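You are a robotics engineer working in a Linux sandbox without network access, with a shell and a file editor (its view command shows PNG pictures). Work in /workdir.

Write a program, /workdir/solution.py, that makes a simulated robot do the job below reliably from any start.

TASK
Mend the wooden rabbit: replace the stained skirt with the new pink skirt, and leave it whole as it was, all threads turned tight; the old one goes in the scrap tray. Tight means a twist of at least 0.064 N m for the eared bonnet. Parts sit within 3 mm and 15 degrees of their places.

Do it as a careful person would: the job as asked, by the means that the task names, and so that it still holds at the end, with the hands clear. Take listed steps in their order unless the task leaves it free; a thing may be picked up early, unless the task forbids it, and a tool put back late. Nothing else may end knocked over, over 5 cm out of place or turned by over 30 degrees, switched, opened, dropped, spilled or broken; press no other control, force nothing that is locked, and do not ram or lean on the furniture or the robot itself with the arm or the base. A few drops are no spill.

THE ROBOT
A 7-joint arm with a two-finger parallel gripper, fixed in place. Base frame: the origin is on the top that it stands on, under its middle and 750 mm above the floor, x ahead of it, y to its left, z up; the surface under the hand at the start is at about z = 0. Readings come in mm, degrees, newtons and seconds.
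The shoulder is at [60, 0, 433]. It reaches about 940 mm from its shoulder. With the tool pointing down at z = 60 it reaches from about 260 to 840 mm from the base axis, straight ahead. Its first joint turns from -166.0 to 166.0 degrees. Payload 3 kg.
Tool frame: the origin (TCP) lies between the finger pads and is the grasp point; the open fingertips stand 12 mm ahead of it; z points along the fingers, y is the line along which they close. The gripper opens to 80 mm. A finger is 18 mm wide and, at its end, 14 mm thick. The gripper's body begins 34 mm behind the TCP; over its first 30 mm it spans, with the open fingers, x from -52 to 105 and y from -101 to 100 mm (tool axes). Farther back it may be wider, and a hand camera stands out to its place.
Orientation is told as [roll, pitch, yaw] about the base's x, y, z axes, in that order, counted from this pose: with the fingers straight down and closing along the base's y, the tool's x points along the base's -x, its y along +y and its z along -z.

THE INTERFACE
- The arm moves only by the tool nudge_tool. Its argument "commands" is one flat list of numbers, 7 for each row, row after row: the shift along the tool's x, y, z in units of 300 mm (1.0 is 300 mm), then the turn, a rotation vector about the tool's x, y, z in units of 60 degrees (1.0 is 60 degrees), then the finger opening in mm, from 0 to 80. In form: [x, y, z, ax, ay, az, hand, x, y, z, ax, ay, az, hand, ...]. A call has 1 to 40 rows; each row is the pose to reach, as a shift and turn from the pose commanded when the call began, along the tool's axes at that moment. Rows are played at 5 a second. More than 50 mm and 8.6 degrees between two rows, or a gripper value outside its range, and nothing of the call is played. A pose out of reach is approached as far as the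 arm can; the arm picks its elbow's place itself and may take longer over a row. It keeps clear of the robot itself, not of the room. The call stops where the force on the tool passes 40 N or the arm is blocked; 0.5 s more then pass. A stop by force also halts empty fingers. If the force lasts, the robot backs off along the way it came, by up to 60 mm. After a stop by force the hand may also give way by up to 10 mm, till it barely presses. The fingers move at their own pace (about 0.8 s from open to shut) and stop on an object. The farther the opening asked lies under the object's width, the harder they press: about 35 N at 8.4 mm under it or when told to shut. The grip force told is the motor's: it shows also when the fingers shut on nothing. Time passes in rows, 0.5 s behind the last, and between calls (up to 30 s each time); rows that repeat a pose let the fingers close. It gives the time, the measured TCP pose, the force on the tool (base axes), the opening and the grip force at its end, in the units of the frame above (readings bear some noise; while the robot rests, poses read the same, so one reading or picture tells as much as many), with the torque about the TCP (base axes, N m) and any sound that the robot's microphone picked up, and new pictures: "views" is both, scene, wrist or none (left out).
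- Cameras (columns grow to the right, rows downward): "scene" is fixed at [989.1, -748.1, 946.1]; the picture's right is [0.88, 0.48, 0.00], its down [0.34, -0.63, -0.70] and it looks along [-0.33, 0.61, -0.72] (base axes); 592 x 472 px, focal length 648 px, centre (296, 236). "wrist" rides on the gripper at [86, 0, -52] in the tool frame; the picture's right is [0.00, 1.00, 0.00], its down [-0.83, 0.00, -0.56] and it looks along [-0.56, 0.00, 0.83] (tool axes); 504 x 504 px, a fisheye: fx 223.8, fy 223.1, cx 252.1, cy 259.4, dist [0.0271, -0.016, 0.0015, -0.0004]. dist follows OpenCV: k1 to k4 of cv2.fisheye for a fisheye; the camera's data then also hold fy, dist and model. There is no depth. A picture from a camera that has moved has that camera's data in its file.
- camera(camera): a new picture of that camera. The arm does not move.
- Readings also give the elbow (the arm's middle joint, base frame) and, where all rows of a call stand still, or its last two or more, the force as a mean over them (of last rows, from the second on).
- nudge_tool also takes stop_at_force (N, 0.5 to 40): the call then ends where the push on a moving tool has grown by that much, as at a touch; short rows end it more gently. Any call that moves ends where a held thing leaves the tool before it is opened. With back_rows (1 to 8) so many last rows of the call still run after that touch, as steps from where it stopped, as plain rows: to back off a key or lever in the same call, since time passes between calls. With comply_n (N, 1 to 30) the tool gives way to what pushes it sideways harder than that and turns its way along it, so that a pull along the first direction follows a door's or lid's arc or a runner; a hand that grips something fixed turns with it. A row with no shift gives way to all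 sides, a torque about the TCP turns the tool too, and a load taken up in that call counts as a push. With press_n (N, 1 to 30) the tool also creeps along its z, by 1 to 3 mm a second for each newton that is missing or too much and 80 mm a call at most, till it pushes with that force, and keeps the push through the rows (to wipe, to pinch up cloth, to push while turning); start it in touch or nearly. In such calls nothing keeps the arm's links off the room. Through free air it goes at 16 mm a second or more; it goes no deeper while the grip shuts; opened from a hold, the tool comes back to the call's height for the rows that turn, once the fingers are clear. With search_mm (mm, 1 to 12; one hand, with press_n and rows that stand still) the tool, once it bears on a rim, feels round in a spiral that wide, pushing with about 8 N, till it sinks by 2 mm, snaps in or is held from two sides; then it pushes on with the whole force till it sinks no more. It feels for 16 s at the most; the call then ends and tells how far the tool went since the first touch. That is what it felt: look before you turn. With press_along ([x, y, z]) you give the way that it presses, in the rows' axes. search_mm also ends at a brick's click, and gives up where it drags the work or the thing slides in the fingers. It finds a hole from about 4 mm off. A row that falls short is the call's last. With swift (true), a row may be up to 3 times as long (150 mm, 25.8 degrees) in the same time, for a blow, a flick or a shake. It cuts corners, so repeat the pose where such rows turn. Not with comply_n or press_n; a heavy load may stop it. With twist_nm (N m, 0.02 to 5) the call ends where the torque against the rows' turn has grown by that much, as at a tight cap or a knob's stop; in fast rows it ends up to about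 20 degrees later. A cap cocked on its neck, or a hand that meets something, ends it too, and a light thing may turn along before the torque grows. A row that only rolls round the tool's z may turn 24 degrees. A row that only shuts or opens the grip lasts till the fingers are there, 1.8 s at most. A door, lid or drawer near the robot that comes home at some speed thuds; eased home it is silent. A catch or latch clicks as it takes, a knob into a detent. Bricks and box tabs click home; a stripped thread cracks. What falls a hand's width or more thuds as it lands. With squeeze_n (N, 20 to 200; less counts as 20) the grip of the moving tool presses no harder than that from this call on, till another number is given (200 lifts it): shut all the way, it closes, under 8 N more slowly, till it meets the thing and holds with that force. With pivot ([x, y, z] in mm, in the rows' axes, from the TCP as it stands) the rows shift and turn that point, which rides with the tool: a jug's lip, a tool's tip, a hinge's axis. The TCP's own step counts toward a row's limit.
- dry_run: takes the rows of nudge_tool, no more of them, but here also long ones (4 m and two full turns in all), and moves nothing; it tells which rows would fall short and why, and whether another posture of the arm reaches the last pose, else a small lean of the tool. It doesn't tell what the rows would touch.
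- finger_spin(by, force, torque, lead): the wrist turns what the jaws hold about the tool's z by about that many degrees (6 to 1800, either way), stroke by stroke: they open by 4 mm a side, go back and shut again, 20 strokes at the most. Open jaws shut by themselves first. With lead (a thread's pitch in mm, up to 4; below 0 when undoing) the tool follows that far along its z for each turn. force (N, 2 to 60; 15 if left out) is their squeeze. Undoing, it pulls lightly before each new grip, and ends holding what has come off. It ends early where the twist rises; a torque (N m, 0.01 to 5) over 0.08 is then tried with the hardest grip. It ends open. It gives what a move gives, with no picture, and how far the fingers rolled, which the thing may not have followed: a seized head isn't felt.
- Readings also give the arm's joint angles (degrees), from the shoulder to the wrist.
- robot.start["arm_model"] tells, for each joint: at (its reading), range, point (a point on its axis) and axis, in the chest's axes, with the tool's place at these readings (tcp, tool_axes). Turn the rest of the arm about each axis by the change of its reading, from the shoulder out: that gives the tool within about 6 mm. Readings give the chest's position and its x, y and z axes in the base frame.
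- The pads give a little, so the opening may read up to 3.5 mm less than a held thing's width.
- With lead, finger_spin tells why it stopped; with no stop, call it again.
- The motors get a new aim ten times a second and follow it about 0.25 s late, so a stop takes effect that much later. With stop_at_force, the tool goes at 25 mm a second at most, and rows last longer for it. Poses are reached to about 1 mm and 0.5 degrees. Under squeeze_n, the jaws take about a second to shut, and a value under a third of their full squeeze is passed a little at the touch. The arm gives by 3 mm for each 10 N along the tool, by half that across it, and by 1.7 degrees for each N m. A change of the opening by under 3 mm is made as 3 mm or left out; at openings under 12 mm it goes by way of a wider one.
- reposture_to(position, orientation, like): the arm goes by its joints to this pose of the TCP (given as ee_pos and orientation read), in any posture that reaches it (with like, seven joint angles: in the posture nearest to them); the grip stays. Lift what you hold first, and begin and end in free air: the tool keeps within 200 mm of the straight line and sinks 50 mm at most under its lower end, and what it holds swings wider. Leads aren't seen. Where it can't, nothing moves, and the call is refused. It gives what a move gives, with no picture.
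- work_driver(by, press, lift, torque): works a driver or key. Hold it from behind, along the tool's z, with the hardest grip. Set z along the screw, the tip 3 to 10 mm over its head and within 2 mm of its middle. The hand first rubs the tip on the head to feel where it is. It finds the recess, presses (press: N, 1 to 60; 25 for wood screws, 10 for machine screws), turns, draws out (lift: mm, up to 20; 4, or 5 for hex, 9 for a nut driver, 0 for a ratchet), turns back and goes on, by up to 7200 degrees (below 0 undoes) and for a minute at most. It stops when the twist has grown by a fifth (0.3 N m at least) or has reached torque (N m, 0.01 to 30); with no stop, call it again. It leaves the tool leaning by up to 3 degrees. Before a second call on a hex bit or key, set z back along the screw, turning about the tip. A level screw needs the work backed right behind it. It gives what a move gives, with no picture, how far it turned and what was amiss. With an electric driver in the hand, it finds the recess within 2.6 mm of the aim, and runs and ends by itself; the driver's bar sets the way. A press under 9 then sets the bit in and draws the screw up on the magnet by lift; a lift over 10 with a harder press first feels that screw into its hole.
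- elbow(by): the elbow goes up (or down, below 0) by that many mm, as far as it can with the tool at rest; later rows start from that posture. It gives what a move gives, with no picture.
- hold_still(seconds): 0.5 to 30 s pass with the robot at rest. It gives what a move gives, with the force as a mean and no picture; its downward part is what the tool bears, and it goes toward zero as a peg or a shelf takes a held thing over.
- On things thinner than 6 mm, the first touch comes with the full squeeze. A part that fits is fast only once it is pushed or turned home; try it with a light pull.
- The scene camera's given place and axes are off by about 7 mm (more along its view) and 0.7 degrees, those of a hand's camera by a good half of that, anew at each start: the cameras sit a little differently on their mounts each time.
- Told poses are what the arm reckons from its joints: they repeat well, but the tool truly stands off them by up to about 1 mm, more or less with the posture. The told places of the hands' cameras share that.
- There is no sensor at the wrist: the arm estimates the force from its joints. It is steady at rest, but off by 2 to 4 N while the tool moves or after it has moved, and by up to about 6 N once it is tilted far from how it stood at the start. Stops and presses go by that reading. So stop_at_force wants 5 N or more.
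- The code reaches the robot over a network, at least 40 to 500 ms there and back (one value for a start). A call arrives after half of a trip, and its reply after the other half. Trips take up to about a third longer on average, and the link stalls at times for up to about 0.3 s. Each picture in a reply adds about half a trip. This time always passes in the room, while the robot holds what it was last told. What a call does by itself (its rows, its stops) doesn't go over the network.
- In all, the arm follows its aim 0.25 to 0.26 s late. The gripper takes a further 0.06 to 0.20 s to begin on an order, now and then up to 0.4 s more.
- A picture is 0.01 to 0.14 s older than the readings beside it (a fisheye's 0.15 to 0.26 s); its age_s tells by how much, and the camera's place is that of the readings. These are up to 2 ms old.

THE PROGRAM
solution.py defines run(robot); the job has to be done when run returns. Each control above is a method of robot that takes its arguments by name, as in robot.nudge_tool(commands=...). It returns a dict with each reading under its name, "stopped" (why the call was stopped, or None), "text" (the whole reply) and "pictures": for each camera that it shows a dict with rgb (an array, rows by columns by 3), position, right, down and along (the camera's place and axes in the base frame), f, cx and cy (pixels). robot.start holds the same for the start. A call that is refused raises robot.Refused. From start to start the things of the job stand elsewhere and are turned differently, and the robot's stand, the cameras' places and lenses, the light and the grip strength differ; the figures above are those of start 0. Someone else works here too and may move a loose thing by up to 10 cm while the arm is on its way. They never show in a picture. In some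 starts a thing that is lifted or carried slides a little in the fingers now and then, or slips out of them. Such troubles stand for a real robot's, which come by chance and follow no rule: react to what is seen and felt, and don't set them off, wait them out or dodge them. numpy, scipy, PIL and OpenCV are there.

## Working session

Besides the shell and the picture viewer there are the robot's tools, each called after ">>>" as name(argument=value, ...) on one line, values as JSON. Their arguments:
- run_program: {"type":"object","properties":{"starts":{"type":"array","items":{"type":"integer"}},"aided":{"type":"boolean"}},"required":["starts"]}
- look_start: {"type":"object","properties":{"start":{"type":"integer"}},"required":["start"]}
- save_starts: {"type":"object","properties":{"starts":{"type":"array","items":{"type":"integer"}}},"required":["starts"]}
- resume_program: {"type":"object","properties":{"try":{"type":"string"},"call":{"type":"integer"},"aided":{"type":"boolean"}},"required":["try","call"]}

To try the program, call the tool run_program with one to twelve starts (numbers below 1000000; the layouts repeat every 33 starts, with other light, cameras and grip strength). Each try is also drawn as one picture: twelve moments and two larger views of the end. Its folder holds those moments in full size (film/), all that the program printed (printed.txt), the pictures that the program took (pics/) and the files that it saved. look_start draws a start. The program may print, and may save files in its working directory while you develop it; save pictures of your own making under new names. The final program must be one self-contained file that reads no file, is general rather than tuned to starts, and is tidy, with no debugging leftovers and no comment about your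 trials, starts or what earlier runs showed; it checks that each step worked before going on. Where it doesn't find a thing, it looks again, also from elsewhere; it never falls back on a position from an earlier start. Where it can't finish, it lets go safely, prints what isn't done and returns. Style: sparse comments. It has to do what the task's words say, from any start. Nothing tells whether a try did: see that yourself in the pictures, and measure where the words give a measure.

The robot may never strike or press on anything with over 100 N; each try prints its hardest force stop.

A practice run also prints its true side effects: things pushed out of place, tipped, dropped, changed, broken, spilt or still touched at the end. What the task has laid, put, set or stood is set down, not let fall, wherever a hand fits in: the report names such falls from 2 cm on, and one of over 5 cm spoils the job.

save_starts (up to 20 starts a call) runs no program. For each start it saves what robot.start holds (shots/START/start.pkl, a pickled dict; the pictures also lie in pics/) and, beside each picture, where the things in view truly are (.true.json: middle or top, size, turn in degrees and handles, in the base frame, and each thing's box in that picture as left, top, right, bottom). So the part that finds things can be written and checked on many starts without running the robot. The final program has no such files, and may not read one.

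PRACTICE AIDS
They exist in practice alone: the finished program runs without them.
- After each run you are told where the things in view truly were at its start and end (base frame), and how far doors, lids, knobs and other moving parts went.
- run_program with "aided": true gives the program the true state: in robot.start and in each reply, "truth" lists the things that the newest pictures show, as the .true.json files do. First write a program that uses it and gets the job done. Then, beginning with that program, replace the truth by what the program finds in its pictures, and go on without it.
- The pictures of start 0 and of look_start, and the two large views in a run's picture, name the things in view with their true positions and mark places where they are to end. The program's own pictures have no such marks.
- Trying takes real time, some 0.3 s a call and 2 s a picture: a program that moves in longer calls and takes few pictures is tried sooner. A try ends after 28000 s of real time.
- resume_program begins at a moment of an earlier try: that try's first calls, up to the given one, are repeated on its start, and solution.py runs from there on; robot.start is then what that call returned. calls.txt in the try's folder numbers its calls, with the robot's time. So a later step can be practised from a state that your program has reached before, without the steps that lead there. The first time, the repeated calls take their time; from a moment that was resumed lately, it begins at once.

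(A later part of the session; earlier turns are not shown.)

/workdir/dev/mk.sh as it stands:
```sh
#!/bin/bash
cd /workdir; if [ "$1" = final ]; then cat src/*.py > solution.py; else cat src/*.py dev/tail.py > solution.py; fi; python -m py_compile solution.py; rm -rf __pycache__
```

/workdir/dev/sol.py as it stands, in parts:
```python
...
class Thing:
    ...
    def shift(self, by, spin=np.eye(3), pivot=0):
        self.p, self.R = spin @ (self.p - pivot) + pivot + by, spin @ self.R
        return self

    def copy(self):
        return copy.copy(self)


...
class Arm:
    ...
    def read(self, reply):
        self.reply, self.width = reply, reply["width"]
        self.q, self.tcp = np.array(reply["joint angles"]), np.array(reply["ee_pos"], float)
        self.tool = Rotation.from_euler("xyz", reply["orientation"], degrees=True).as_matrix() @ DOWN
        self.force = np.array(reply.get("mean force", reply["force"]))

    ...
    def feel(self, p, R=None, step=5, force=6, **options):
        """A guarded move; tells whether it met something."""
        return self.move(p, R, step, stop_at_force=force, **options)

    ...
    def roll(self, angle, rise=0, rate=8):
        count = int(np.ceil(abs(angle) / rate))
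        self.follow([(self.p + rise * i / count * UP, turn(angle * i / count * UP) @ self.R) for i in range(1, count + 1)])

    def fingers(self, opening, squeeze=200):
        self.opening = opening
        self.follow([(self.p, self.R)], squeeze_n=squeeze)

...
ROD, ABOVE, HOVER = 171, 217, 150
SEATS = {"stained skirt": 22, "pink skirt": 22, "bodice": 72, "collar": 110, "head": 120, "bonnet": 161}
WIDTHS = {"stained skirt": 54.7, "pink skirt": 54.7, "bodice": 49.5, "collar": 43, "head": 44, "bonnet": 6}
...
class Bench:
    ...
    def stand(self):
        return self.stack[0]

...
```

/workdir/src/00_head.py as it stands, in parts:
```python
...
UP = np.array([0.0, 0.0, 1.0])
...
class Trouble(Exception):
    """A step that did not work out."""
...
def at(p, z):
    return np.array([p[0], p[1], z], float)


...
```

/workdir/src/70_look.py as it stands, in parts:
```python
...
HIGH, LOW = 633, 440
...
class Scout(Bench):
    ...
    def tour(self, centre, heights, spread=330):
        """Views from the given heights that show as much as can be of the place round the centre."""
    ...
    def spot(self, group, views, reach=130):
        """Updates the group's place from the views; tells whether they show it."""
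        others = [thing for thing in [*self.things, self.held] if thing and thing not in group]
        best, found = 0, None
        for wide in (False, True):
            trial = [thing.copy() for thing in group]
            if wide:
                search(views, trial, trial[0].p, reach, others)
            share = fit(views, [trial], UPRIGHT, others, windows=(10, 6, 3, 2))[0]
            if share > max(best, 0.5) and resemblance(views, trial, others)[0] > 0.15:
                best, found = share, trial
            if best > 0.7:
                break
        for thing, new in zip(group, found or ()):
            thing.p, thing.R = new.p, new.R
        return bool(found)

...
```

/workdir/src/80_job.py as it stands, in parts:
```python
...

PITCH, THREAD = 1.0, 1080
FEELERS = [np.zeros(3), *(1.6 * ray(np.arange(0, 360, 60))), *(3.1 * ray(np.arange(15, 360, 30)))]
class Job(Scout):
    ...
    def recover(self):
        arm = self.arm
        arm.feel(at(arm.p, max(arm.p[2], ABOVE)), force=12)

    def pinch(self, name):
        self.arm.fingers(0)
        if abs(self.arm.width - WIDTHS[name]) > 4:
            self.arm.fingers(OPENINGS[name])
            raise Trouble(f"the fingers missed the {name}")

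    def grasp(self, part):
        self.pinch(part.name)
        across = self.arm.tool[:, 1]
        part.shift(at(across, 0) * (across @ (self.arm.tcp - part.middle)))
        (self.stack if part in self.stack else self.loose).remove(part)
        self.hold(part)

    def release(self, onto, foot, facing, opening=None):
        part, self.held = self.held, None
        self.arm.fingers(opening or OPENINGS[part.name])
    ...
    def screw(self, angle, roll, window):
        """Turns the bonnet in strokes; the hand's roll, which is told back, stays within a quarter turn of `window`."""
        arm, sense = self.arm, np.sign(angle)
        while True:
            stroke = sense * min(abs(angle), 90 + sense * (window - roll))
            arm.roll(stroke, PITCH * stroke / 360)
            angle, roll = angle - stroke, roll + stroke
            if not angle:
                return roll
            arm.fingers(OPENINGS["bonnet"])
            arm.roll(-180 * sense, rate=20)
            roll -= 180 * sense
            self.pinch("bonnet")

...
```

View /workdir/runs/021_start0/film.png

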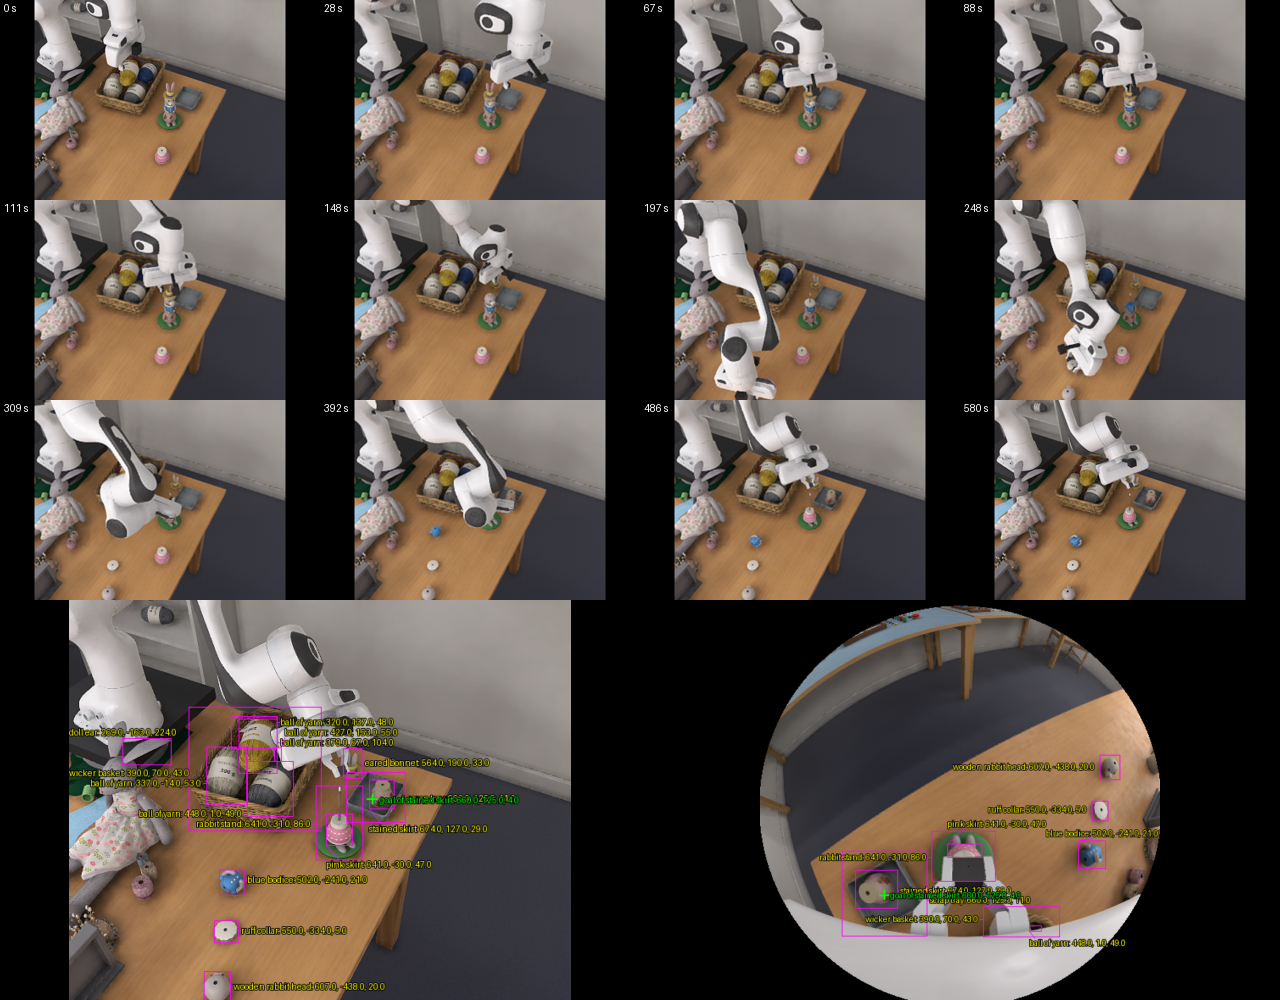

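```bash
cd /workdir && awk '$1>=55 && $1<=133' runs/021_start0/log.txt | cut -c1-190; echo; awk '$1>=380 && $1<=437' runs/021_start0/log.txt | cut -c1-250
```

```text
   55     #28 picture 7
   55   fit 0.92 like 0.65 moved [-0.1 -0.3  0.3] stand at [641.6 -31.7   1. ] err [ 0.6 -0.7  1. ] df -0 tilt 0/0
   57     #29 nudge 1  [688.1, 6.3, 217.3] F [0.0, -0.5, 1.1] Tz 0.17 w 50.0 [ -1  30   2 110  -2  40 -36] 
   60     #30 nudge 13 {'stop_at_force': 7} [641.8, -30.7, 216.6] F [-0.8, -1.3, 1.1] Tz 0.18 w 50.0 [ -5  24   2 120  -1  35 -40] 
   61     #31 nudge 4 {'stop_at_force': 7} [641.8, -30.7, 199.6] F [-0.7, -0.5, 0.6] Tz 0.23 w 50.0 [ -5  26   2 120  -2  34 -40] 
   62     #32 nudge 1  [641.4, -31.8, 199.5] F [-0.5, -1.0, 0.5] Tz 0.06 w 50.0 [ -5  26   2 120  -1  34 -41] 
   64     #33 nudge 1  [641.1, -31.4, 199.6] F [-1.8, 0.3, 0.8] Tz 0.09 w 5.8 [ -5  26   2 120  -1  34 -41] 
   67     #34 nudge 12  [641.4, -31.3, 200.1] F [1.5, 0.3, 1.1] Tz -0.04 w 5.8 [ -20   27   17  120  -14   34 -123] 
   68     #35 nudge 1  [641.5, -31.5, 200.0] F [-0.3, -0.4, 1.3] Tz -0.03 w 49.6 [ -20   27   17  120  -14   34 -123] 
   71     #36 nudge 9  [641.1, -31.7, 199.7] F [-0.4, -1.5, -0.2] Tz 0.08 w 49.6 [ 12  27 -15 120  12  34  40] 
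   73     #37 nudge 1  [641.4, -31.3, 200.6] F [1.5, 0.2, 1.1] Tz 0.06 w 5.8 [ 12  27 -15 120  12  34  40] 
   78     #38 nudge 23  [640.8, -31.1, 201.2] F [-1.9, 1.9, 1.6] Tz -0.05 w 5.8 [ -22   27   19  120  -14   35 -122] 
   79     #39 nudge 1  [640.9, -31.7, 200.2] F [-1.3, -0.8, 0.9] Tz 0.0 w 50.3 [ -22   27   18  120  -14   35 -122] 
   82     #40 nudge 9  [641.0, -32.2, 200.6] F [-0.4, -1.0, 1.7] Tz 0.07 w 50.3 [ 12  27 -15 120  13  34  40] 
   83     #41 nudge 1  [641.2, -31.6, 200.8] F [1.6, 0.4, 1.9] Tz 0.08 w 5.8 [ 12  27 -15 120  13  34  40] 
   88     #42 nudge 23  [640.0, -31.5, 201.7] F [-2.9, 1.2, 3.7] Tz 0.03 w 5.8 [ -22   27   19  120  -14   35 -123] 
   90     #43 nudge 1  [641.1, -31.6, 201.6] F [-0.5, -1.5, 2.0] Tz 0.03 w 50.3 [ -22   27   19  120  -14   35 -122] 
   92     #44 nudge 9  [641.3, -32.0, 201.2] F [-0.7, -1.2, 1.0] Tz -0.01 w 50.3 [ 12  27 -15 120  13  34  40] 
   93     #45 nudge 1  [641.0, -32.0, 201.1] F [-2.5, -2.2, 0.9] Tz -0.01 w 5.8 [ 12  27 -15 120  13  34  39] 
   99     #46 nudge 23  [640.1, -31.3, 202.0] F [-2.5, 1.0, 2.2] Tz -0.1 w 5.8 [ -22   27   18  120  -14   35 -123] 
  100     #47 nudge 1  [641.3, -31.7, 202.1] F [-0.4, -1.1, 0.9] Tz -0.06 w 50.0 [ -22   27   18  120  -14   35 -122] 
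  103     #48 nudge 9  [641.2, -31.8, 201.5] F [0.0, -2.1, 1.1] Tz 0.2 w 50.0 [ 13  27 -16 120  13  35  40] 
  104     #49 nudge 1  [640.9, -32.2, 201.4] F [-2.1, -3.4, -0.2] Tz 0.15 w 5.8 [ 12  27 -16 120  12  35  39] 
  109     #50 nudge 23  [640.7, -31.3, 202.3] F [-2.1, 0.6, 2.4] Tz 0.06 w 5.8 [ -22   27   18  120  -14   35 -123] 
  111     #51 nudge 1  [641.2, -31.7, 202.5] F [0.4, -1.4, 1.2] Tz 0.01 w 50.0 [ -22   27   18  120  -14   34 -123] 
  113     #52 nudge 9  [641.2, -31.2, 202.5] F [-0.1, -1.4, 1.4] Tz -0.01 w 50.0 [ 13  27 -16 120  13  34  39] 
  115     #53 nudge 1  [640.8, -31.7, 202.3] F [-2.1, -2.5, 0.9] Tz 0.0 w 5.8 [ 13  27 -16 120  13  34  39] 
  120     #54 nudge 23  [640.3, -31.6, 202.7] F [-2.8, -1.2, 2.2] Tz 0.09 w 5.8 [ -21   27   18  120  -14   35 -123] 
  121     #55 nudge 1  [641.0, -31.8, 202.8] F [-0.5, -1.4, 1.2] Tz 0.05 w 50.3 [ -22   27   18  120  -14   35 -123] 
  124     #56 nudge 9  [641.0, -31.9, 202.6] F [-0.4, -1.1, 0.8] Tz -0.02 w 50.3 [ 13  27 -16 120  13  35  39] 
  125     #57 nudge 1  [640.9, -32.3, 202.3] F [-2.1, -2.4, 1.6] Tz 0.0 w 5.8 [ 13  27 -16 120  13  35  39] 
  129     #58 nudge 14  [641.7, -31.6, 203.7] F [-0.6, 0.4, 1.9] Tz -0.17 w 5.8 [ -8  26   5 120  -3  34 -60] 
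  129     #59 nudge 1  [641.2, -31.0, 203.1] F [-0.1, 0.2, 1.5] Tz -0.15 w 5.8 [ -8  26   5 120  -3  34 -60] 
  131     #60 nudge 3 {'stop_at_force': 6} [641.0, -31.4, 216.4] F [-0.5, -1.8, 0.9] Tz -0.14 w 5.8 [ -8  24   5 120  -3  36 -60] 
  132     #61 nudge 3  [687.7, 6.2, 217.4] F [-0.7, -1.0, 0.8] Tz 0.11 w 5.8 [ -1  30   2 110  -1  40 -38] 
  132 PARK held bonnet cpu 20
  133     #63 picture 8
  133   fit 0.96 like 0.57 moved [ 0.1 -0.7 -0.3] bonnet at [687.8   5.1 179.3] err [0.6 0.3 1.3] df 0 tilt 0/0

  381     #194 repos 0  [659.4, -99.6, 216.7] F [0.6, -1.4, -0.4] Tz -0.21 w 54.7 [-24  48   2  84  40  90  37] 
  381   went way 0 of 16 cost 0.9 heading 105 dip 33 dq [0 0 1 0 0 0 0]
  382     #196 picture 30
  382   fit 0.77 like 0.77 moved [-0.3 -0.5  0.1] pink skirt at [ 659.4 -100.3  195.5] err [ 0.5 -0.3  0.5] df 68 tilt 0/0
  382   fit 0.92 like 0.67 moved [ 0.1  0.2 -0. ] stand at [641.7 -32.    1. ] err [ 0.7 -1.   1. ] df -0 tilt 0/0
  384     #197 nudge 1  [660.3, -99.1, 217.2] F [-1.3, -2.3, -1.0] Tz -0.26 w 54.7 [-24  48   2  84  40  90  36] 
  384 THREAD held pink skirt cpu 34
  385     #198 nudge 3  [641.1, -31.9, 217.2] F [-0.9, -3.4, 0.1] Tz -0.37 w 54.7 [-20  41   4  96  43  83  36] 
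  386     #199 nudge 1  [642.2, -31.3, 217.2] F [-1.1, -3.6, 0.2] Tz -0.36 w 54.7 [-20  41   4  96  43  83  36] 
  387     #200 nudge 1  [642.7, -31.5, 196.4] F [-0.2, -3.0, 0.4] Tz -0.15 w 54.7 [-20  44   4  95  43  82  35] 
  389     #201 nudge 10 {'stop_at_force': 5} [642.5, -31.3, 182.9] F [-1.1, -3.1, -0.6] Tz -0.08 w 54.7 [-20  45   4  95  43  81  34] 
  392     #202 nudge 10 {'stop_at_force': 9} [642.2, -30.9, 134.6] F [-0.9, -2.7, -0.5] Tz -0.17 w 54.7 [-20  51   4  92  44  78  32] 
  394     #203 nudge 9 {'stop_at_force': 9} [642.5, -33.3, 94.3] F [-1.5, -4.0, 0.2] Tz -0.17 w 55.1 [-25  65   7  78  45  90  31] 
  397     #204 nudge 10 {'stop_at_force': 7} [642.7, -33.2, 48.7] F [-1.0, -3.2, -0.9] Tz -0.11 w 55.1 [-24  72   7  72  45  89  30] 
  399     #205 nudge 8 {'stop_at_force': 5} [642.6, -33.3, 47.0] F [-2.1, -3.3, -0.1] Tz -0.26 w 55.1 [-24  72   7  72  45  89  30] stopped in row 4: the force on the tool changed by as much as was asked; the commanded pos
  400     #206 nudge 6 {'stop_at_force': 5} [642.7, -33.4, 44.1] F [-1.6, -4.1, 0.1] Tz -0.19 w 55.1 [-24  73   7  72  45  89  30] stopped in row 5: the force on the tool changed by as much as was asked; the commanded pos
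  401     #207 nudge 1  [642.7, -33.4, 44.0] F [-1.0, -4.1, -0.2] Tz -0.2 w 76.2 [-24  73   7  72  45  89  30] 
  409     #208 nudge 35 {'stop_at_force': 7} [643.5, -33.1, 217.1] F [-0.7, -2.9, 0.0] Tz -0.23 w 76.2 [-26  49   8  88  46  94  36] 
  410     #209 nudge 2  [659.3, -91.2, 217.1] F [-0.7, -3.4, -0.1] Tz -0.31 w 76.2 [-29  56   7  76  44 100  38] 
  411     #211 picture 31
  411   fit 0.95 like 0.61 moved [ 0.3 -0.2 -0. ] stand at [642.  -32.2   0.9] err [ 1.  -1.2  0.9] df -1 tilt 0/0
  411 FETCH bodice   cpu 35
  414     #212 repos 0  [475.1, -200.5, 149.9] F [-1.2, -2.7, -0.2] Tz -0.33 w 76.2 [-24  42  -3 102   5  86   0] 
  414   went way 0 of 60 cost 1.6 heading 150 dip 40 dq [ 1  0 -1  0  1  0 -1]
  415     #213 nudge 1  [475.2, -200.3, 149.8] F [-1.3, -2.8, -0.3] Tz -0.33 w 72.1 [-24  42  -3 102   5  86   1] 
  416     #215 picture 32
  416   fit 0.95 like 0.51 moved [-0.2  0.1  0. ] bodice at [ 475.1 -199.9    0.1] err [ 0.6 -0.9  0.1] df -0 tilt 0/0
  417     #216 nudge 1  [475.0, -198.9, 149.8] F [-0.5, -2.1, 0.6] Tz -0.2 w 72.1 [-24  42  -3 103   4  85   1] 
  421     #217 nudge 14 {'stop_at_force': 7} [475.7, -199.9, 83.2] F [-2.0, -1.8, 0.0] Tz -0.3 w 72.1 [-24  50  -3  99   5  80   0] 
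  422     #219 picture 33
  422   fit 0.91 like 0.60 moved [ 0.3 -0.   0.2] bodice at [ 475.4 -200.     0.2] err [ 0.9 -1.   0.2] df -0 tilt 0/0
  423     #220 nudge 1 {'stop_at_force': 7} [475.6, -199.9, 83.3] F [-2.1, -1.8, 0.0] Tz -0.28 w 72.1 [-24  50  -3  99   5  80   0] 
  426     #221 nudge 11 {'stop_at_force': 7} [476.1, -200.1, 31.1] F [-1.9, -3.0, -0.9] Tz -0.29 w 72.1 [-24  58  -3  95   5  78   0] 
  427     #222 nudge 2 {'stop_at_force': 5} [476.4, -200.3, 28.3] F [-2.1, -3.0, -0.5] Tz -0.23 w 72.1 [-24  58  -3  94   5  78   0] 
  429     #223 nudge 1  [476.3, -200.3, 28.3] F [-2.1, -2.8, -0.3] Tz -0.23 w 49.6 [-24  58  -3  94   5  78   0] 
  431     #224 nudge 9 {'stop_at_force': 7} [475.9, -199.7, 70.5] F [-0.5, -2.6, 0.7] Tz -0.43 w 49.6 [-24  52  -3  98   5  80   0] 
  433     #225 nudge 3  [475.2, -199.2, 149.0] F [-2.2, -3.2, -0.6] Tz -0.44 w 4.4 [-23  42  -4 103   5  85   0] stopped in row 3: the held thing left the tool; the commanded pose is now the measured one
  433 TROUBLE in fetch Slip('the part slipped out of the fingers')
  433 RECOVER held bodice cpu 35
  436     #226 nudge 14 {'stop_at_force': 12} [475.3, -199.2, 216.9] F [-2.8, -2.5, 0.2] Tz -0.47 w 0.0 [-23  34  -4 104   4  92   1] 
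  436 PUT_ON held bodice cpu 35
  437     #228 picture 34
  437   fit 0.00 like 0.46 moved [ 0. -0. -0.] bodice at [ 474.5 -198.6  188.8] err [-26.8  46.2 201.8] df 70 tilt 0/90
```

```bash
cd /workdir && cat dev/e3.py dev/e4.py; for r in 005 006; do echo == $r; cut -c1-200 runs/${r}_start0/printed.txt | head -60; done
```

```text
def run(robot):
    a=Arm(robot); K=Kin(robot.start)
    t=truth(robot.start,'rabbit stand'); c=np.array(t['centre']); c[2]=0; y=t['yaw']-180
    a.move(c+[0,0,280],top(y+90),grip=50)
    a.move(c+[0,0,280],top(y),grip=50)
    a.move(c+[0,0,199],top(y)); brief(a,'above')
    for k in range(9):
        a.move(grip=0,hold=5,squeeze_n=30); brief(a,'shut','bonnet','stand')
        a.spin(180,1.0); brief(a,'spun','bonnet','stand')
        a.move(a.cp+[0,0,4],hold=2); brief(a,'pull','bonnet','stand','head')
        up=truth(a.last,'rabbit stand')['foot_top_z'][0]; print(truth(a.last,'eared bonnet')['foot_top_z'],up)
        if up<1: break
        a.move(a.cp-[0,0,4],hold=2)
        a.move(grip=50,hold=3); brief(a,'open','bonnet','stand')
        a.spin(-180,0,rate=20)
    a.move(a.cp+[0,0,40],views='wrist'); brief(a,'lift','bonnet','stand','head')
    a.save()
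def run(robot):
    a=Arm(robot); K=Kin(robot.start); a.cp=np.array([641,-31,249.]); a.cR=top(39)
    c=np.array([640,-32,0.])
    a.look()
    b=np.array([560,-330,0.])
    a.move(a.cp+[0,0,20]); a.move(b+[0,0,269],top(0)); a.move(b+[0,0,45]); 
    a.move(b+[0,0,34],step=1.5,stop_at_force=5); brief(a,'set','bonnet')
    a.move(grip=50,hold=3); a.move(a.cp+[0,0,60],views='wrist'); brief(a,'up','bonnet')
    a.move(b+[0,0,230]); a.move(c+[0,0,230],top(39),grip=80); a.move(c+[0,0,190],views='wrist')
    a.move(c+[0,0,142],step=10); a.move(grip=0,hold=5,squeeze_n=30,views='wrist'); brief(a,'head','head','stand')
    a.spin(20); brief(a,'head turn','head','stand'); a.spin(-20)
    a.move(c+[0,0,215],step=10,views='wrist'); brief(a,'head lift','head','stand')
    b=np.array([640,-330,0.])
    a.move(b+[0,0,215],top(0)); a.move(b+[0,0,30]); a.move(b+[0,0,18],step=1.5,stop_at_force=5); brief(a,'set','head')
    a.move(grip=80,hold=3); a.move(a.cp+[0,0,40],views='wrist'); brief(a,'up','head')
    a.move(b+[0,0,260])
    R=aim(90,20); p=c+[0,-90,260]
    q,e,m=K.ik(p,R,[-21,62,0,89,63,82,27]); a.posture(p,R,q)
    a.move(c+[0,-30,150],views='wrist'); a.move(c+[0,-20,100],views='wrist')
    a.save()
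== 005
above t7.4 p[640.8, -31.0, 199.0] yaw-141.1 F[-0.7, -1.2, 1.1] T[0.06, -0.33, 0.19] w50.0 ff0 j7 112 stop=
shut t10.6 p[640.7, -31.0, 198.7] yaw-141.2 F[-0.9, -0.9, 1.2] T[0.06, -0.34, 0.13] w5.8 ff30 j7 112 stop= | bonnet [641, -31, 194] y39 t0 | stand [641, -31, 86] y39 t0
spun t15.9 p[640.8, -30.6, 199.7] yaw39.1 F[0.3, 0.5, 0.5] T[0.16, -0.35, 0.02] w5.8 ff30 j7 -50 stop= | bonnet [640, -32, 195] y-141 t0 | stand [641, -31, 86] y39 t0
pull t17.2 p[641.1, -30.5, 200.7] yaw38.9 F[-0.8, -1.3, -6.0] T[0.02, -0.17, 0.05] w5.8 ff31 j7 -50 stop= | bonnet [640, -32, 196] y-141 t0 | stand [640, -32, 87] y39 t0 | head [643, -35, 141] y39 t0
[162.0, 229.0] 1.0
open t20.7 p[641.4, -30.7, 199.3] yaw38.9 F[-0.9, -0.8, 1.8] T[-0.1, -0.2, 0.09] w50.3 ff0 j7 -50 stop= | bonnet [641, -32, 195] y-141 t0 | stand [641, -32, 86] y39 t0
shut t26.5 p[641.4, -31.0, 200.4] yaw-141.1 F[-0.2, -1.5, 1.3] T[0.1, -0.21, 0.09] w5.8 ff32 j7 111 stop= | bonnet [641, -32, 195] y-141 t0 | stand [641, -32, 86] y39 t0
spun t31.8 p[640.9, -31.3, 200.9] yaw39.1 F[-0.1, -1.4, 1.5] T[-0.08, -0.09, 0.2] w5.8 ff32 j7 -49 stop= | bonnet [641, -32, 195] y39 t0 | stand [641, -32, 86] y39 t0
pull t33.1 p[640.5, -30.5, 201.8] yaw38.9 F[0.2, -1.0, -7.8] T[0.03, -0.1, 0.22] w5.8 ff32 j7 -49 stop= | bonnet [641, -31, 196] y39 t0 | stand [641, -31, 86] y39 t0 | head [643, -34, 141] y39 t0
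[163.0, 229.0] 1.0
open t36.2 p[641.0, -30.6, 200.8] yaw39.0 F[-0.4, -1.0, 1.1] T[0.01, -0.2, 0.28] w49.6 ff0 j7 -49 stop= | bonnet [641, -31, 195] y39 t0 | stand [641, -31, 86] y39 t0
shut t41.7 p[640.3, -31.0, 201.4] yaw-141.0 F[-1.7, -1.2, 1.0] T[-0.15, -0.4, -0.04] w6.1 ff32 j7 112 stop= | bonnet [641, -31, 195] y39 t0 | stand [641, -31, 86] y39 t0
spun t47.1 p[641.1, -30.3, 202.1] yaw39.1 F[3.4, 0.9, 0.8] T[0.04, -0.17, 0.02] w6.1 ff32 j7 -49 stop= | bonnet [640, -31, 196] y-141 t0 | stand [641, -31, 86] y39 t0
pull t48.4 p[640.8, -30.7, 203.3] yaw39.1 F[-0.7, -1.4, -7.1] T[-0.08, -0.13, 0.01] w6.1 ff32 j7 -49 stop= | bonnet [640, -32, 197] y-141 t0 | stand [641, -32, 87] y39 t0 | head [643, -35, 141] y39 t0
[163.0, 230.0] 1.0
open t51.5 p[641.0, -30.8, 201.8] yaw39.0 F[-0.7, -2.0, 0.9] T[0.11, -0.12, 0.08] w49.6 ff0 j7 -49 stop= | bonnet [641, -32, 196] y-141 t0 | stand [641, -32, 86] y39 t0
shut t57.2 p[640.9, -30.9, 201.8] yaw-140.9 F[-0.1, -1.5, 1.5] T[0.12, -0.23, 0.18] w5.8 ff33 j7 112 stop= | bonnet [641, -32, 196] y-141 t0 | stand [641, -32, 86] y39 t0
spun t63.3 p[640.8, -31.1, 202.4] yaw39.1 F[0.2, -0.8, -0.1] T[-0.13, -0.07, 0.02] w5.8 ff34 j7 -49 stop= | bonnet [641, -32, 196] y39 t0 | stand [641, -32, 86] y39 t0
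pull t64.5 p[640.5, -30.5, 205.0] yaw39.1 F[-0.8, -1.5, -9.2] T[0.0, -0.19, -0.07] w5.8 ff33 j7 -49 stop= | bonnet [641, -31, 199] y39 t0 | stand [640, -31, 88] y39 t0 | head [643, -34, 143] y39 t0
[166.0, 232.0] 3.0
open t69.1 p[640.6, -30.6, 201.4] yaw39.1 F[-0.5, -0.5, 1.0] T[-0.18, -0.11, 0.06] w50.3 ff0 j7 -49 stop= | bonnet [640, -31, 196] y39 t0 | stand [640, -31, 86] y39 t0
shut t74.8 p[640.5, -30.5, 203.0] yaw-140.9 F[0.2, -1.3, 1.6] T[0.11, 0.04, 0.14] w6.1 ff32 j7 112 stop= | bonnet [640, -31, 196] y39 t0 | stand [640, -31, 86] y39 t0
spun t81.0 p[640.4, -30.7, 203.5] yaw38.9 F[0.2, -0.7, 1.0] T[-0.01, -0.05, 0.1] w6.1 ff32 j7 -49 stop= | bonnet [640, -31, 197] y-141 t0 | stand [640, -31, 86] y39 t0
pull t82.2 p[640.6, -31.1, 206.1] yaw38.8 F[-0.5, -0.5, -7.9] T[-0.13, -0.17, 0.06] w6.1 ff32 j7 -49 stop= | bonnet [641, -31, 199] y-141 t0 | stand [640, -32, 88] y38 t0 | head [643, -34, 143] y38 t0
[166.0, 233.0] 3.0
open t87.0 p[640.6, -31.2, 202.2] yaw38.8 F[-0.3, -0.8, 2.0] T[-0.16, -0.15, 0.0] w49.6 ff0 j7 -49 stop= | bonnet [640, -32, 197] y-141 t0 | stand [640, -32, 86] y39 t0
shut t92.7 p[640.8, -30.8, 203.9] yaw-141.0 F[-0.3, -0.3, 1.3] T[0.05, -0.14, 0.13] w6.1 ff30 j7 113 stop= | bonnet [640, -32, 197] y-141 t0 | stand [640, -32, 86] y39 t0
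spun t98.1 p[640.7, -31.2, 205.3] yaw39.4 F[-1.6, -3.0, 1.2] T[0.08, -0.06, -0.06] w6.1 ff30 j7 -49 stop= | bonnet [641, -31, 198] y39 t0 | stand [641, -32, 86] y39 t0
pull t99.4 p[640.5, -31.0, 209.2] yaw39.1 F[-0.3, -0.9, 0.6] T[0.01, -0.18, -0.07] w6.1 ff30 j7 -49 stop= | bonnet [641, -31, 202] y39 t0 | stand [640, -32, 86] y39 t0 | head [643, -35, 140] y39 t0
[168.0, 235.0] 0.0
lift t100.4 p[640.7, -30.9, 249.1] yaw39.1 F[-1.2, -1.1, 1.6] T[-0.03, -0.19, 0.0] w6.1 ff31 j7 -48 stop= | bonnet [641, -31, 242] y39 t0 | stand [640, -32, 86] y39 t0 | head [643, -35, 140] y39 t0
== 006
set t108.0 p[559.9, -330.1, 40.7] yaw-0.2 F[-0.9, -0.6, 2.1] T[-0.06, -0.31, 0.11] w6.1 ff30 j7 -53 stop=stopped in row 5: the force on the tool chang | bonnet [560, -331, 33] y0 t0
up t111.1 p[560.1, -329.6, 100.0] yaw-0.2 F[-0.8, -1.6, 0.8] T[0.05, -0.27, -0.03] w50.3 ff0 j7 -51 stop= | bonnet [560, -331, 33] y0 t0
head t121.2 p[640.0, -32.5, 142.5] yaw38.9 F[0.5, -3.5, 3.0] T[0.05, -0.18, 0.13] w51.3 ff28 j7 -50 stop= | head [641, -32, 141] y38 t1 | stand [640, -30, 86] y39 t1
head turn t122.5 p[640.3, -32.6, 142.6] yaw59.4 F[2.1, -3.1, 0.7] T[-0.1, -0.34, -0.12] w51.3 ff27 j7 -69 stop= | head [641, -32, 141] y58 t1 | stand [639, -31, 86] y39 t1
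head lift t126.3 p[639.3, -31.1, 214.9] yaw39.2 F[-0.7, -0.8, 1.3] T[0.08, -0.25, -0.13] w51.3 ff28 j7 -49 stop= | head [640, -31, 213] y38 t1 | stand [640, -31, 86] y39 t0
set t132.8 p[640.5, -329.7, 22.2] yaw0.2 F[-0.8, -0.8, 2.2] T[-0.1, -0.28, 0.18] w51.0 ff27 j7 -45 stop=stopped in row 7: the force on the tool chang | head [642, -330, 20] y-2 t2
up t135.5 p[639.6, -329.6, 62.2] yaw0.2 F[-0.3, -1.4, 1.6] T[-0.08, -0.17, 0.02] w79.9 ff0 j7 -45 stop= | head [641, -330, 20] y-2 t0
```

```bash
cd /workdir && python - <<'E'
def sub(f,a,b):
    s=open(f).read(); assert s.count(a)==1,(f,a,s.count(a)); open(f,'w').write(s.replace(a,b))
sub('src/80_job.py','''        arm, sense = self.arm, np.sign(angle)
        while True:
            stroke = sense * min(abs(angle), 90 + sense * (window - roll))
            arm.roll(stroke, PITCH * stroke / 360)
''','''        arm, sense = self.arm, np.sign(angle)
        pull = PULL * (angle > 0)
        while True:
            stroke = sense * min(abs(angle), 90 + sense * (window - roll))
            arm.roll(stroke, PITCH * stroke / 360 + pull)
''')
sub('src/80_job.py','arm.roll(-180 * sense, rate=20)','arm.roll(-180 * sense, -pull, rate=20)')
sub('src/80_job.py','PITCH, THREAD = 1.0, 1080','PITCH, THREAD, PULL = 1.0, 1080, 1.5')
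sub('src/80_job.py','''        arm = self.arm
        arm.feel(at(arm.p, max(arm.p[2], ABOVE)), force=12)
''','''        arm = self.arm
        if self.held and arm.width < WIDTHS[self.held.name] - 5:
            part, self.held = self.held, None
            arm.fingers(76)
        else:
            part = None
        arm.feel(at(arm.p, max(arm.p[2], ABOVE)), force=12)
        if part:
            views = self.tour(arm.tcp, (LOW, LOW, LOW), 200)
            seated = Thing(part.name, at(self.stand.p, SEATS[part.name]), part.facing)
            if abs(self.stack[-1].p[2] + self.stack[-1].height * (len(self.stack) > 1) - seated.p[2]) < 25 and self.spot([seated], views, 20) and np.linalg.norm((seated.p - self.stand.p)[:2]) < 4:
                self.stack.append(seated)
                return
            part.p, part.R = at(part.p, 0), np.eye(3)
            self.loose.append(part)
            if not self.spot([part], views, 300):
                raise Trouble("dropped part not upright")
''')
sub('src/70_look.py','if best > 0.7:','if best > 0.78:')
sub('src/70_look.py','''            trial = [thing.copy() for thing in group]
''','''            trial = [thing.copy() for thing in group]
            for thing in trial:
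                thing.shift((level - group[0].p[2]) * UP)
''')
sub('src/70_look.py','''        best, found = 0, None
''','''        best, found, level = 0, None, group[0].p[2] * (group[0].p[2] > 3)
''')
E
dev/mk.sh
```

```text
(no output)
```

>>> run_program(starts=[1,2,3,4,5,6], aided=true)

```text
start 1: the program ran to its end; ended at 642 s after 368 calls; force stops 0; side effects: none; picture: runs/022_start1/film.png
truly, at the start (base frame, mm): rabbit stand middle [719.0, -58.0, 86.0], turned 89.0 degrees; pink skirt middle [619.0, -234.0, 25.0], turned 96.0 degrees; blue bodice middle [722.0, -58.0, 91.0], turned 89.0 degrees; ruff collar middle [719.0, -58.0, 115.0], turned 89.0 degrees; wooden rabbit head middle [722.0, -58.0, 140.0], turned 89.0 degrees; eared bonnet middle [719.0, -58.0, 194.0], turned 89.0 degrees; stained skirt middle [719.0, -58.0, 47.0], turned 89.0 degrees; scrap tray top [660.0, 125.0, 4.0], turned 90.0 degrees; ball of yarn middle [379.0, 67.0, 104.0], turned -70.0 degrees; ball of yarn middle [427.0, 153.0, 55.0], turned 99.0 degrees; ball of yarn middle [320.0, 137.0, 48.0], turned -94.0 degrees; wicker basket middle [390.0, 70.0, 43.0], turned -82.0 degrees; ball of yarn middle [448.0, 1.0, 49.0], turned -83.0 degrees; ball of yarn middle [337.0, -14.0, 53.0], turned 110.0 degrees; scrap tray middle [660.0, 125.0, 11.0], turned 90.0 degrees; doll ear middle [269.0, -163.0, 224.0], turned to 0.1 degrees (shut -60.0, open 60.0)
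truly, at the end (base frame, mm): rabbit stand middle [720.0, -58.0, 86.0], turned 94.0 degrees; pink skirt middle [720.0, -58.0, 47.0], turned -114.0 degrees; blue bodice middle [724.0, -57.0, 91.0], turned 93.0 degrees; ruff collar middle [720.0, -57.0, 115.0], turned 96.0 degrees; wooden rabbit head middle [724.0, -57.0, 140.0], turned 94.0 degrees; eared bonnet middle [720.0, -58.0, 194.0], turned -86.0 degrees; stained skirt middle [653.0, 124.0, 29.0], turned -167.0 degrees; scrap tray top [660.0, 125.0, 4.0], turned 90.0 degrees; scrap tray middle [660.0, 125.0, 11.0], turned 90.0 degrees; ball of yarn middle [448.0, 1.0, 49.0], turned -83.0 degrees; ball of yarn middle [379.0, 67.0, 104.0], turned -70.0 degrees; wicker basket middle [390.0, 70.0, 43.0], turned -82.0 degrees; ball of yarn middle [337.0, -14.0, 53.0], turned 110.0 degrees; ball of yarn middle [427.0, 153.0, 55.0], turned 99.0 degrees
truly, parts that move: doll ear turns from -60 (shut) to 60 (open) degrees: 0.1 at the start, 0.1 to 0.1 on the way, 0.1 at the end; far doll arm turns from -40 (shut) to 170 (open) degrees: 0 at the start, 0 to 0 on the way, 0 at the end; doll leg turns from -12 (shut) to 85 (open) degrees: -0.1 at the start, -0.1 to -0.1 on the way, -0.1 at the end
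the bonnet has moved; trying again
the stand has moved; trying again

start 2: the program ran to its end; ended at 464 s after 302 calls; force stops 0; side effects: bunny bodice is still touched; picture: runs/022_start2/film.png
truly, at the start (base frame, mm): rabbit stand middle [666.0, -167.0, 86.0], turned 70.0 degrees; pink skirt middle [732.0, -22.0, 25.0], turned 62.0 degrees; blue bodice middle [670.0, -168.0, 91.0], turned 70.0 degrees; ruff collar middle [666.0, -167.0, 115.0], turned 70.0 degrees; wooden rabbit head middle [670.0, -168.0, 140.0], turned 70.0 degrees; eared bonnet middle [666.0, -167.0, 194.0], turned 70.0 degrees; stained skirt middle [666.0, -167.0, 47.0], turned 70.0 degrees; scrap tray top [660.0, 125.0, 4.0], turned 90.0 degrees; doll ear middle [269.0, -163.0, 224.0], turned to 0.1 degrees (shut -60.0, open 60.0); doll ear middle [195.0, -161.0, 224.0], turned to 0.1 degrees (shut -60.0, open 60.0); far doll arm middle [297.0, -209.0, 67.0], turned to 0.0 degrees (shut -40.0, open 170.0); ball of yarn middle [379.0, 67.0, 104.0], turned -70.0 degrees; felt rabbit doll middle [230.0, -211.0, 106.0], turned -90.0 degrees; ball of yarn middle [337.0, -14.0, 53.0], turned 110.0 degrees; ball of yarn middle [448.0, 1.0, 49.0], turned -83.0 degrees; doll skirt middle [227.0, -235.0, 50.0], its own corners [[177.0, -216.0, 6.0], [168.0, -348.0, 36.0], [268.0, -344.0, 33.0], [278.0, -169.0, 11.0]], 49% lying open
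truly, at the end (base frame, mm): rabbit stand middle [665.0, -167.0, 86.0], turned 81.0 degrees; pink skirt middle [665.0, -167.0, 47.0], turned 54.0 degrees; blue bodice middle [505.0, -317.0, 208.0], turned -30.0 degrees; ruff collar middle [463.0, -194.0, 5.0], turned -43.0 degrees; wooden rabbit head middle [582.0, -423.0, 20.0], turned -14.0 degrees; eared bonnet middle [717.0, -343.0, 33.0], turned 73.0 degrees; stained skirt middle [662.0, 125.0, 29.0], turned -164.0 degrees; scrap tray top [660.0, 125.0, 4.0], turned 90.0 degrees; pink ribbon roll middle [351.0, -336.0, 19.0], turned -90.0 degrees; lace roll middle [335.0, -299.0, 18.0], turned -90.0 degrees; far doll arm middle [297.0, -209.0, 67.0], turned to 0.0 degrees (shut -40.0, open 170.0); grey ribbon roll middle [310.0, -285.0, 20.0], turned -90.0 degrees; doll ear middle [269.0, -163.0, 224.0], turned to 0.1 degrees (shut -60.0, open 60.0); pincushion middle [339.0, -466.0, 17.0], turned -90.0 degrees; doll leg middle [261.0, -364.0, 21.0], turned to -0.1 degrees (shut -12.0, open 85.0); felt rabbit doll middle [230.0, -211.0, 106.0], turned -90.0 degrees
truly, parts that move: doll ear turns from -60 (shut) to 60 (open) degrees: 0.1 at the start, 0.1 to 0.1 on the way, 0.1 at the end; doll ear turns from -60 (shut) to 60 (open) degrees: 0.1 at the start, 0.1 to 0.1 on the way, 0.1 at the end; far doll arm turns from -40 (shut) to 170 (open) degrees: 0 at the start, 0 to 0 on the way, 0 at the end; doll ear turns from -60 (shut) to 60 (open) degrees: 0.1 at the start, 0.1 to 0.1 on the way, 0.1 at the end; doll leg turns from -12 (shut) to 85 (open) degrees: -0.1 at the start, -0.1 to -0.1 on the way, -0.1 at the end
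the arm finds no clear way; trying again
the arm finds no clear way; trying again
the arm finds no clear way; trying again
the arm finds no clear way; trying again
the arm finds no clear way; trying again
the arm finds no clear way; trying again
the arm finds no clear way; trying again
the arm finds no clear way; trying again
the arm finds no clear way; trying again
the arm finds no clear way; trying again
the arm finds no clear way; trying again
the arm finds no clear way; trying again
Not done: too much went wrong.

start 3: the program ran to its end; ended at 525 s after 290 calls; force stops 0; side effects: none; picture: runs/022_start3/film.png
truly, at the start (base frame, mm): rabbit stand middle [633.0, -61.0, 86.0], turned 106.0 degrees; pink skirt middle [608.0, -181.0, 25.0], turned -51.0 degrees; blue bodice middle [637.0, -60.0, 91.0], turned 106.0 degrees; ruff collar middle [633.0, -61.0, 115.0], turned 106.0 degrees; wooden rabbit head middle [637.0, -60.0, 140.0], turned 106.0 degrees; eared bonnet middle [633.0, -61.0, 194.0], turned 106.0 degrees; stained skirt middle [633.0, -61.0, 47.0], turned 106.0 degrees; scrap tray top [660.0, 125.0, 4.0], turned 90.0 degrees; ball of yarn middle [379.0, 67.0, 104.0], turned -70.0 degrees; ball of yarn middle [427.0, 153.0, 55.0], turned 99.0 degrees; ball of yarn middle [320.0, 137.0, 48.0], turned -94.0 degrees; wicker basket middle [390.0, 70.0, 43.0], turned -82.0 degrees; ball of yarn middle [337.0, -14.0, 53.0], turned 110.0 degrees; ball of yarn middle [448.0, 1.0, 49.0], turned -83.0 degrees
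truly, at the end (base frame, mm): rabbit stand middle [633.0, -61.0, 86.0], turned 110.0 degrees; pink skirt middle [633.0, -62.0, 47.0], turned -53.0 degrees; blue bodice middle [637.0, -60.0, 91.0], turned 110.0 degrees; ruff collar middle [657.0, 38.0, 5.0], turned 117.0 degrees; wooden rabbit head middle [550.0, 218.0, 20.0], turned 134.0 degrees; eared bonnet middle [757.0, -204.0, 33.0], turned 121.0 degrees; stained skirt middle [669.0, 124.0, 29.0], turned 60.0 degrees; scrap tray top [660.0, 125.0, 4.0], turned 90.0 degrees; ball of yarn middle [379.0, 67.0, 104.0], turned -70.0 degrees; ball of yarn middle [448.0, 1.0, 49.0], turned -83.0 degrees; scrap tray middle [660.0, 125.0, 11.0], turned 90.0 degrees; ball of yarn middle [427.0, 153.0, 55.0], turned 99.0 degrees; wicker basket middle [390.0, 70.0, 43.0], turned -82.0 degrees; doll ear middle [269.0, -163.0, 224.0], turned to 0.1 degrees (shut -60.0, open 60.0); ball of yarn middle [337.0, -14.0, 53.0], turned 110.0 degrees
truly, parts that move: doll ear turns from -60 (shut) to 60 (open) degrees: 0.1 at the start, 0.1 to 0.1 on the way, 0.1 at the end; doll ear turns from -60 (shut) to 60 (open) degrees: 0.1 at the start, 0.1 to 0.1 on the way, 0.1 at the end; far doll arm turns from -40 (shut) to 170 (open) degrees: 0 at the start, 0 to 0 on the way, 0 at the end; doll ear turns from -60 (shut) to 60 (open) degrees: 0.1 at the start, 0.1 to 0.1 on the way, 0.1 at the end
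the held thing left the tool; the commanded pose is now the measured one; trying again
the arm finds no clear way; trying again
the arm finds no clear way; trying again
the arm finds no clear way; trying again
the arm finds no clear way; trying again
the arm finds no clear way; trying again
the arm finds no clear way; trying again
the arm finds no clear way; trying again
the arm finds no clear way; trying again
the arm finds no clear way; trying again
the arm finds no clear way; trying again
the arm finds no clear way; trying again
Not done: too much went wrong.

start 4: the program ran to its end; ended at 680 s after 377 calls; force stops 0; side effects: none; picture: runs/022_start4/film.png
truly, at the start (base frame, mm): rabbit stand middle [617.0, -38.0, 86.0], turned 68.0 degrees; pink skirt middle [721.0, -221.0, 25.0], turned -18.0 degrees; blue bodice middle [621.0, -39.0, 91.0], turned 68.0 degrees; ruff collar middle [617.0, -38.0, 115.0], turned 68.0 degrees; wooden rabbit head middle [621.0, -39.0, 140.0], turned 68.0 degrees; eared bonnet middle [617.0, -38.0, 194.0], turned 68.0 degrees; stained skirt middle [617.0, -38.0, 47.0], turned 68.0 degrees; scrap tray top [660.0, 125.0, 4.0], turned 90.0 degrees; ball of yarn middle [427.0, 153.0, 55.0], turned 99.0 degrees; ball of yarn middle [320.0, 137.0, 48.0], turned -94.0 degrees; ball of yarn middle [379.0, 67.0, 104.0], turned -70.0 degrees
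truly, at the end (base frame, mm): rabbit stand middle [616.0, -39.0, 86.0], turned 48.0 degrees; pink skirt middle [617.0, -38.0, 47.0], turned 34.0 degrees; blue bodice middle [619.0, -41.0, 91.0], turned 47.0 degrees; ruff collar middle [616.0, -39.0, 115.0], turned 51.0 degrees; wooden rabbit head middle [619.0, -40.0, 140.0], turned 46.0 degrees; eared bonnet middle [616.0, -39.0, 194.0], turned 59.0 degrees; stained skirt middle [664.0, 124.0, 29.0], turned 150.0 degrees; scrap tray top [660.0, 125.0, 4.0], turned 90.0 degrees; scrap tray middle [660.0, 125.0, 11.0], turned 90.0 degrees; ball of yarn middle [448.0, 1.0, 49.0], turned -83.0 degrees; ball of yarn middle [379.0, 67.0, 104.0], turned -70.0 degrees; ball of yarn middle [427.0, 153.0, 55.0], turned 99.0 degrees; wicker basket middle [390.0, 70.0, 43.0], turned -82.0 degrees; ball of yarn middle [337.0, -14.0, 53.0], turned 110.0 degrees; ball of yarn middle [320.0, 137.0, 48.0], turned -94.0 degrees; doll ear middle [269.0, -163.0, 224.0], turned to 0.1 degrees (shut -60.0, open 60.0)
truly, parts that move: doll ear turns from -60 (shut) to 60 (open) degrees: 0.1 at the start, 0.1 to 0.1 on the way, 0.1 at the end; doll ear turns from -60 (shut) to 60 (open) degrees: 0.1 at the start, 0.1 to 0.1 on the way, 0.1 at the end; far doll arm turns from -40 (shut) to 170 (open) degrees: 0 at the start, 0 to 0 on the way, 0 at the end; doll ear turns from -60 (shut) to 60 (open) degrees: 0.1 at the start, 0.1 to 0.1 on the way, 0.1 at the end
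the head has moved; trying again

start 5: the program ran to its end; ended at 719 s after 444 calls; force stops 0; side effects: none; picture: runs/022_start5/film.png
truly, at the start (base frame, mm): rabbit stand middle [697.0, -44.0, 86.0], turned 92.0 degrees; pink skirt middle [585.0, -176.0, 25.0], turned -127.0 degrees; blue bodice middle [700.0, -44.0, 91.0], turned 92.0 degrees; ruff collar middle [697.0, -44.0, 115.0], turned 92.0 degrees; wooden rabbit head middle [700.0, -44.0, 140.0], turned 92.0 degrees; eared bonnet middle [697.0, -44.0, 194.0], turned 92.0 degrees; stained skirt middle [697.0, -44.0, 47.0], turned 92.0 degrees; scrap tray top [660.0, 125.0, 4.0], turned 90.0 degrees; ball of yarn middle [379.0, 67.0, 104.0], turned -70.0 degrees; ball of yarn middle [427.0, 153.0, 55.0], turned 99.0 degrees; ball of yarn middle [320.0, 137.0, 48.0], turned -94.0 degrees; wicker basket middle [390.0, 70.0, 43.0], turned -82.0 degrees; ball of yarn middle [448.0, 1.0, 49.0], turned -83.0 degrees; ball of yarn middle [337.0, -14.0, 53.0], turned 110.0 degrees
truly, at the end (base frame, mm): rabbit stand middle [694.0, -46.0, 86.0], turned 88.0 degrees; pink skirt middle [694.0, -45.0, 47.0], turned -160.0 degrees; blue bodice middle [698.0, -46.0, 91.0], turned 87.0 degrees; ruff collar middle [694.0, -46.0, 115.0], turned 99.0 degrees; wooden rabbit head middle [698.0, -45.0, 140.0], turned 109.0 degrees; eared bonnet middle [694.0, -46.0, 194.0], turned 114.0 degrees; stained skirt middle [653.0, 126.0, 29.0], turned 138.0 degrees; scrap tray top [660.0, 125.0, 4.0], turned 90.0 degrees; scrap tray middle [660.0, 125.0, 11.0], turned 90.0 degrees; ball of yarn middle [448.0, 1.0, 49.0], turned -83.0 degrees; ball of yarn middle [379.0, 67.0, 104.0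], turned -70.0 degrees; ball of yarn middle [427.0, 153.0, 55.0], turned 99.0 degrees; wicker basket middle [390.0, 70.0, 43.0], turned -82.0 degrees; ball of yarn middle [337.0, -14.0, 53.0], turned 110.0 degrees; ball of yarn middle [320.0, 137.0, 48.0], turned -94.0 degrees; doll ear middle [269.0, -163.0, 224.0], turned to 0.1 degrees (shut -60.0, open 60.0)
truly, parts that move: doll ear turns from -60 (shut) to 60 (open) degrees: 0.1 at the start, 0.1 to 0.1 on the way, 0.1 at the end; doll ear turns from -60 (shut) to 60 (open) degrees: 0.1 at the start, 0.1 to 0.1 on the way, 0.1 at the end; doll ear turns from -60 (shut) to 60 (open) degrees: 0.1 at the start, 0.1 to 0.1 on the way, 0.1 at the end; far doll arm turns from -40 (shut) to 170 (open) degrees: 0 at the start, 0 to 0 on the way, 0 at the end; doll leg turns from -12 (shut) to 85 (open) degrees: -0.1 at the start, -0.1 to -0.1 on the way, -0.1 at the end
the part slipped out of the fingers; trying again
the arm finds no clear way; trying again
the arm finds no clear way; trying again
the arm finds no clear way; trying again
the arm finds no clear way; trying again
the arm finds no clear way; trying again
the head has moved; trying again
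the stand has moved; trying again

start 6: the program ran to its end; ended at 462 s after 216 calls; force stops 0; side effects: none; picture: runs/022_start6/film.png
truly, at the start (base frame, mm): rabbit stand middle [627.0, -32.0, 86.0], turned 82.0 degrees; pink skirt middle [664.0, -219.0, 25.0], turned -88.0 degrees; blue bodice middle [631.0, -32.0, 91.0], turned 82.0 degrees; ruff collar middle [627.0, -32.0, 115.0], turned 82.0 degrees; wooden rabbit head middle [631.0, -32.0, 140.0], turned 82.0 degrees; eared bonnet middle [627.0, -32.0, 194.0], turned 82.0 degrees; stained skirt middle [627.0, -32.0, 47.0], turned 82.0 degrees; scrap tray top [660.0, 125.0, 4.0], turned 90.0 degrees; ball of yarn middle [427.0, 153.0, 55.0], turned 99.0 degrees; ball of yarn middle [379.0, 67.0, 104.0], turned -70.0 degrees; ball of yarn middle [320.0, 137.0, 48.0], turned -94.0 degrees; wicker basket middle [390.0, 70.0, 43.0], turned -82.0 degrees; ball of yarn middle [448.0, 1.0, 49.0], turned -83.0 degrees; ball of yarn middle [337.0, -14.0, 53.0], turned 110.0 degrees; scrap tray middle [660.0, 125.0, 11.0], turned 90.0 degrees
truly, at the end (base frame, mm): rabbit stand middle [623.0, -36.0, 86.0], turned 81.0 degrees; pink skirt middle [624.0, -36.0, 47.0], turned 64.0 degrees; ruff collar middle [583.0, -377.0, 5.0], turned 61.0 degrees; wooden rabbit head middle [750.0, -165.0, 20.0], turned 90.0 degrees; stained skirt middle [652.0, 126.0, 29.0], turned 32.0 degrees; scrap tray middle [660.0, 125.0, 11.0], turned 90.0 degrees; ball of yarn middle [448.0, 1.0, 49.0], turned -83.0 degrees; ball of yarn middle [379.0, 67.0, 104.0], turned -70.0 degrees; ball of yarn middle [427.0, 153.0, 55.0], turned 99.0 degrees; wicker basket middle [390.0, 70.0, 43.0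], turned -82.0 degrees; ball of yarn middle [337.0, -14.0, 53.0], turned 110.0 degrees; ball of yarn middle [319.0, 137.0, 48.0], turned -94.0 degrees; doll ear middle [269.0, -163.0, 224.0], turned to 0.1 degrees (shut -60.0, open 60.0)
truly, parts that move: doll ear turns from -60 (shut) to 60 (open) degrees: 0.1 at the start, 0.1 to 0.1 on the way, 0.1 at the end; doll ear turns from -60 (shut) to 60 (open) degrees: 0.1 at the start, 0.1 to 0.1 on the way, 0.1 at the end; doll ear turns from -60 (shut) to 60 (open) degrees: 0.1 at the start, 0.1 to 0.1 on the way, 0.1 at the end; far doll arm turns from -40 (shut) to 170 (open) degrees: 0 at the start, 0 to 0 on the way, 0 at the end
the part slipped out of the fingers; trying again
the arm finds no clear way; trying again
the arm finds no clear way; trying again
the arm finds no clear way; trying again
the arm finds no clear way; trying again
the arm finds no clear way; trying again
the arm finds no clear way; trying again
the arm finds no clear way; trying again
the arm finds no clear way; trying again
the arm finds no clear way; trying again
the arm finds no clear way; trying again
the arm finds no clear way; trying again
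Not done: too much went wrong.
```

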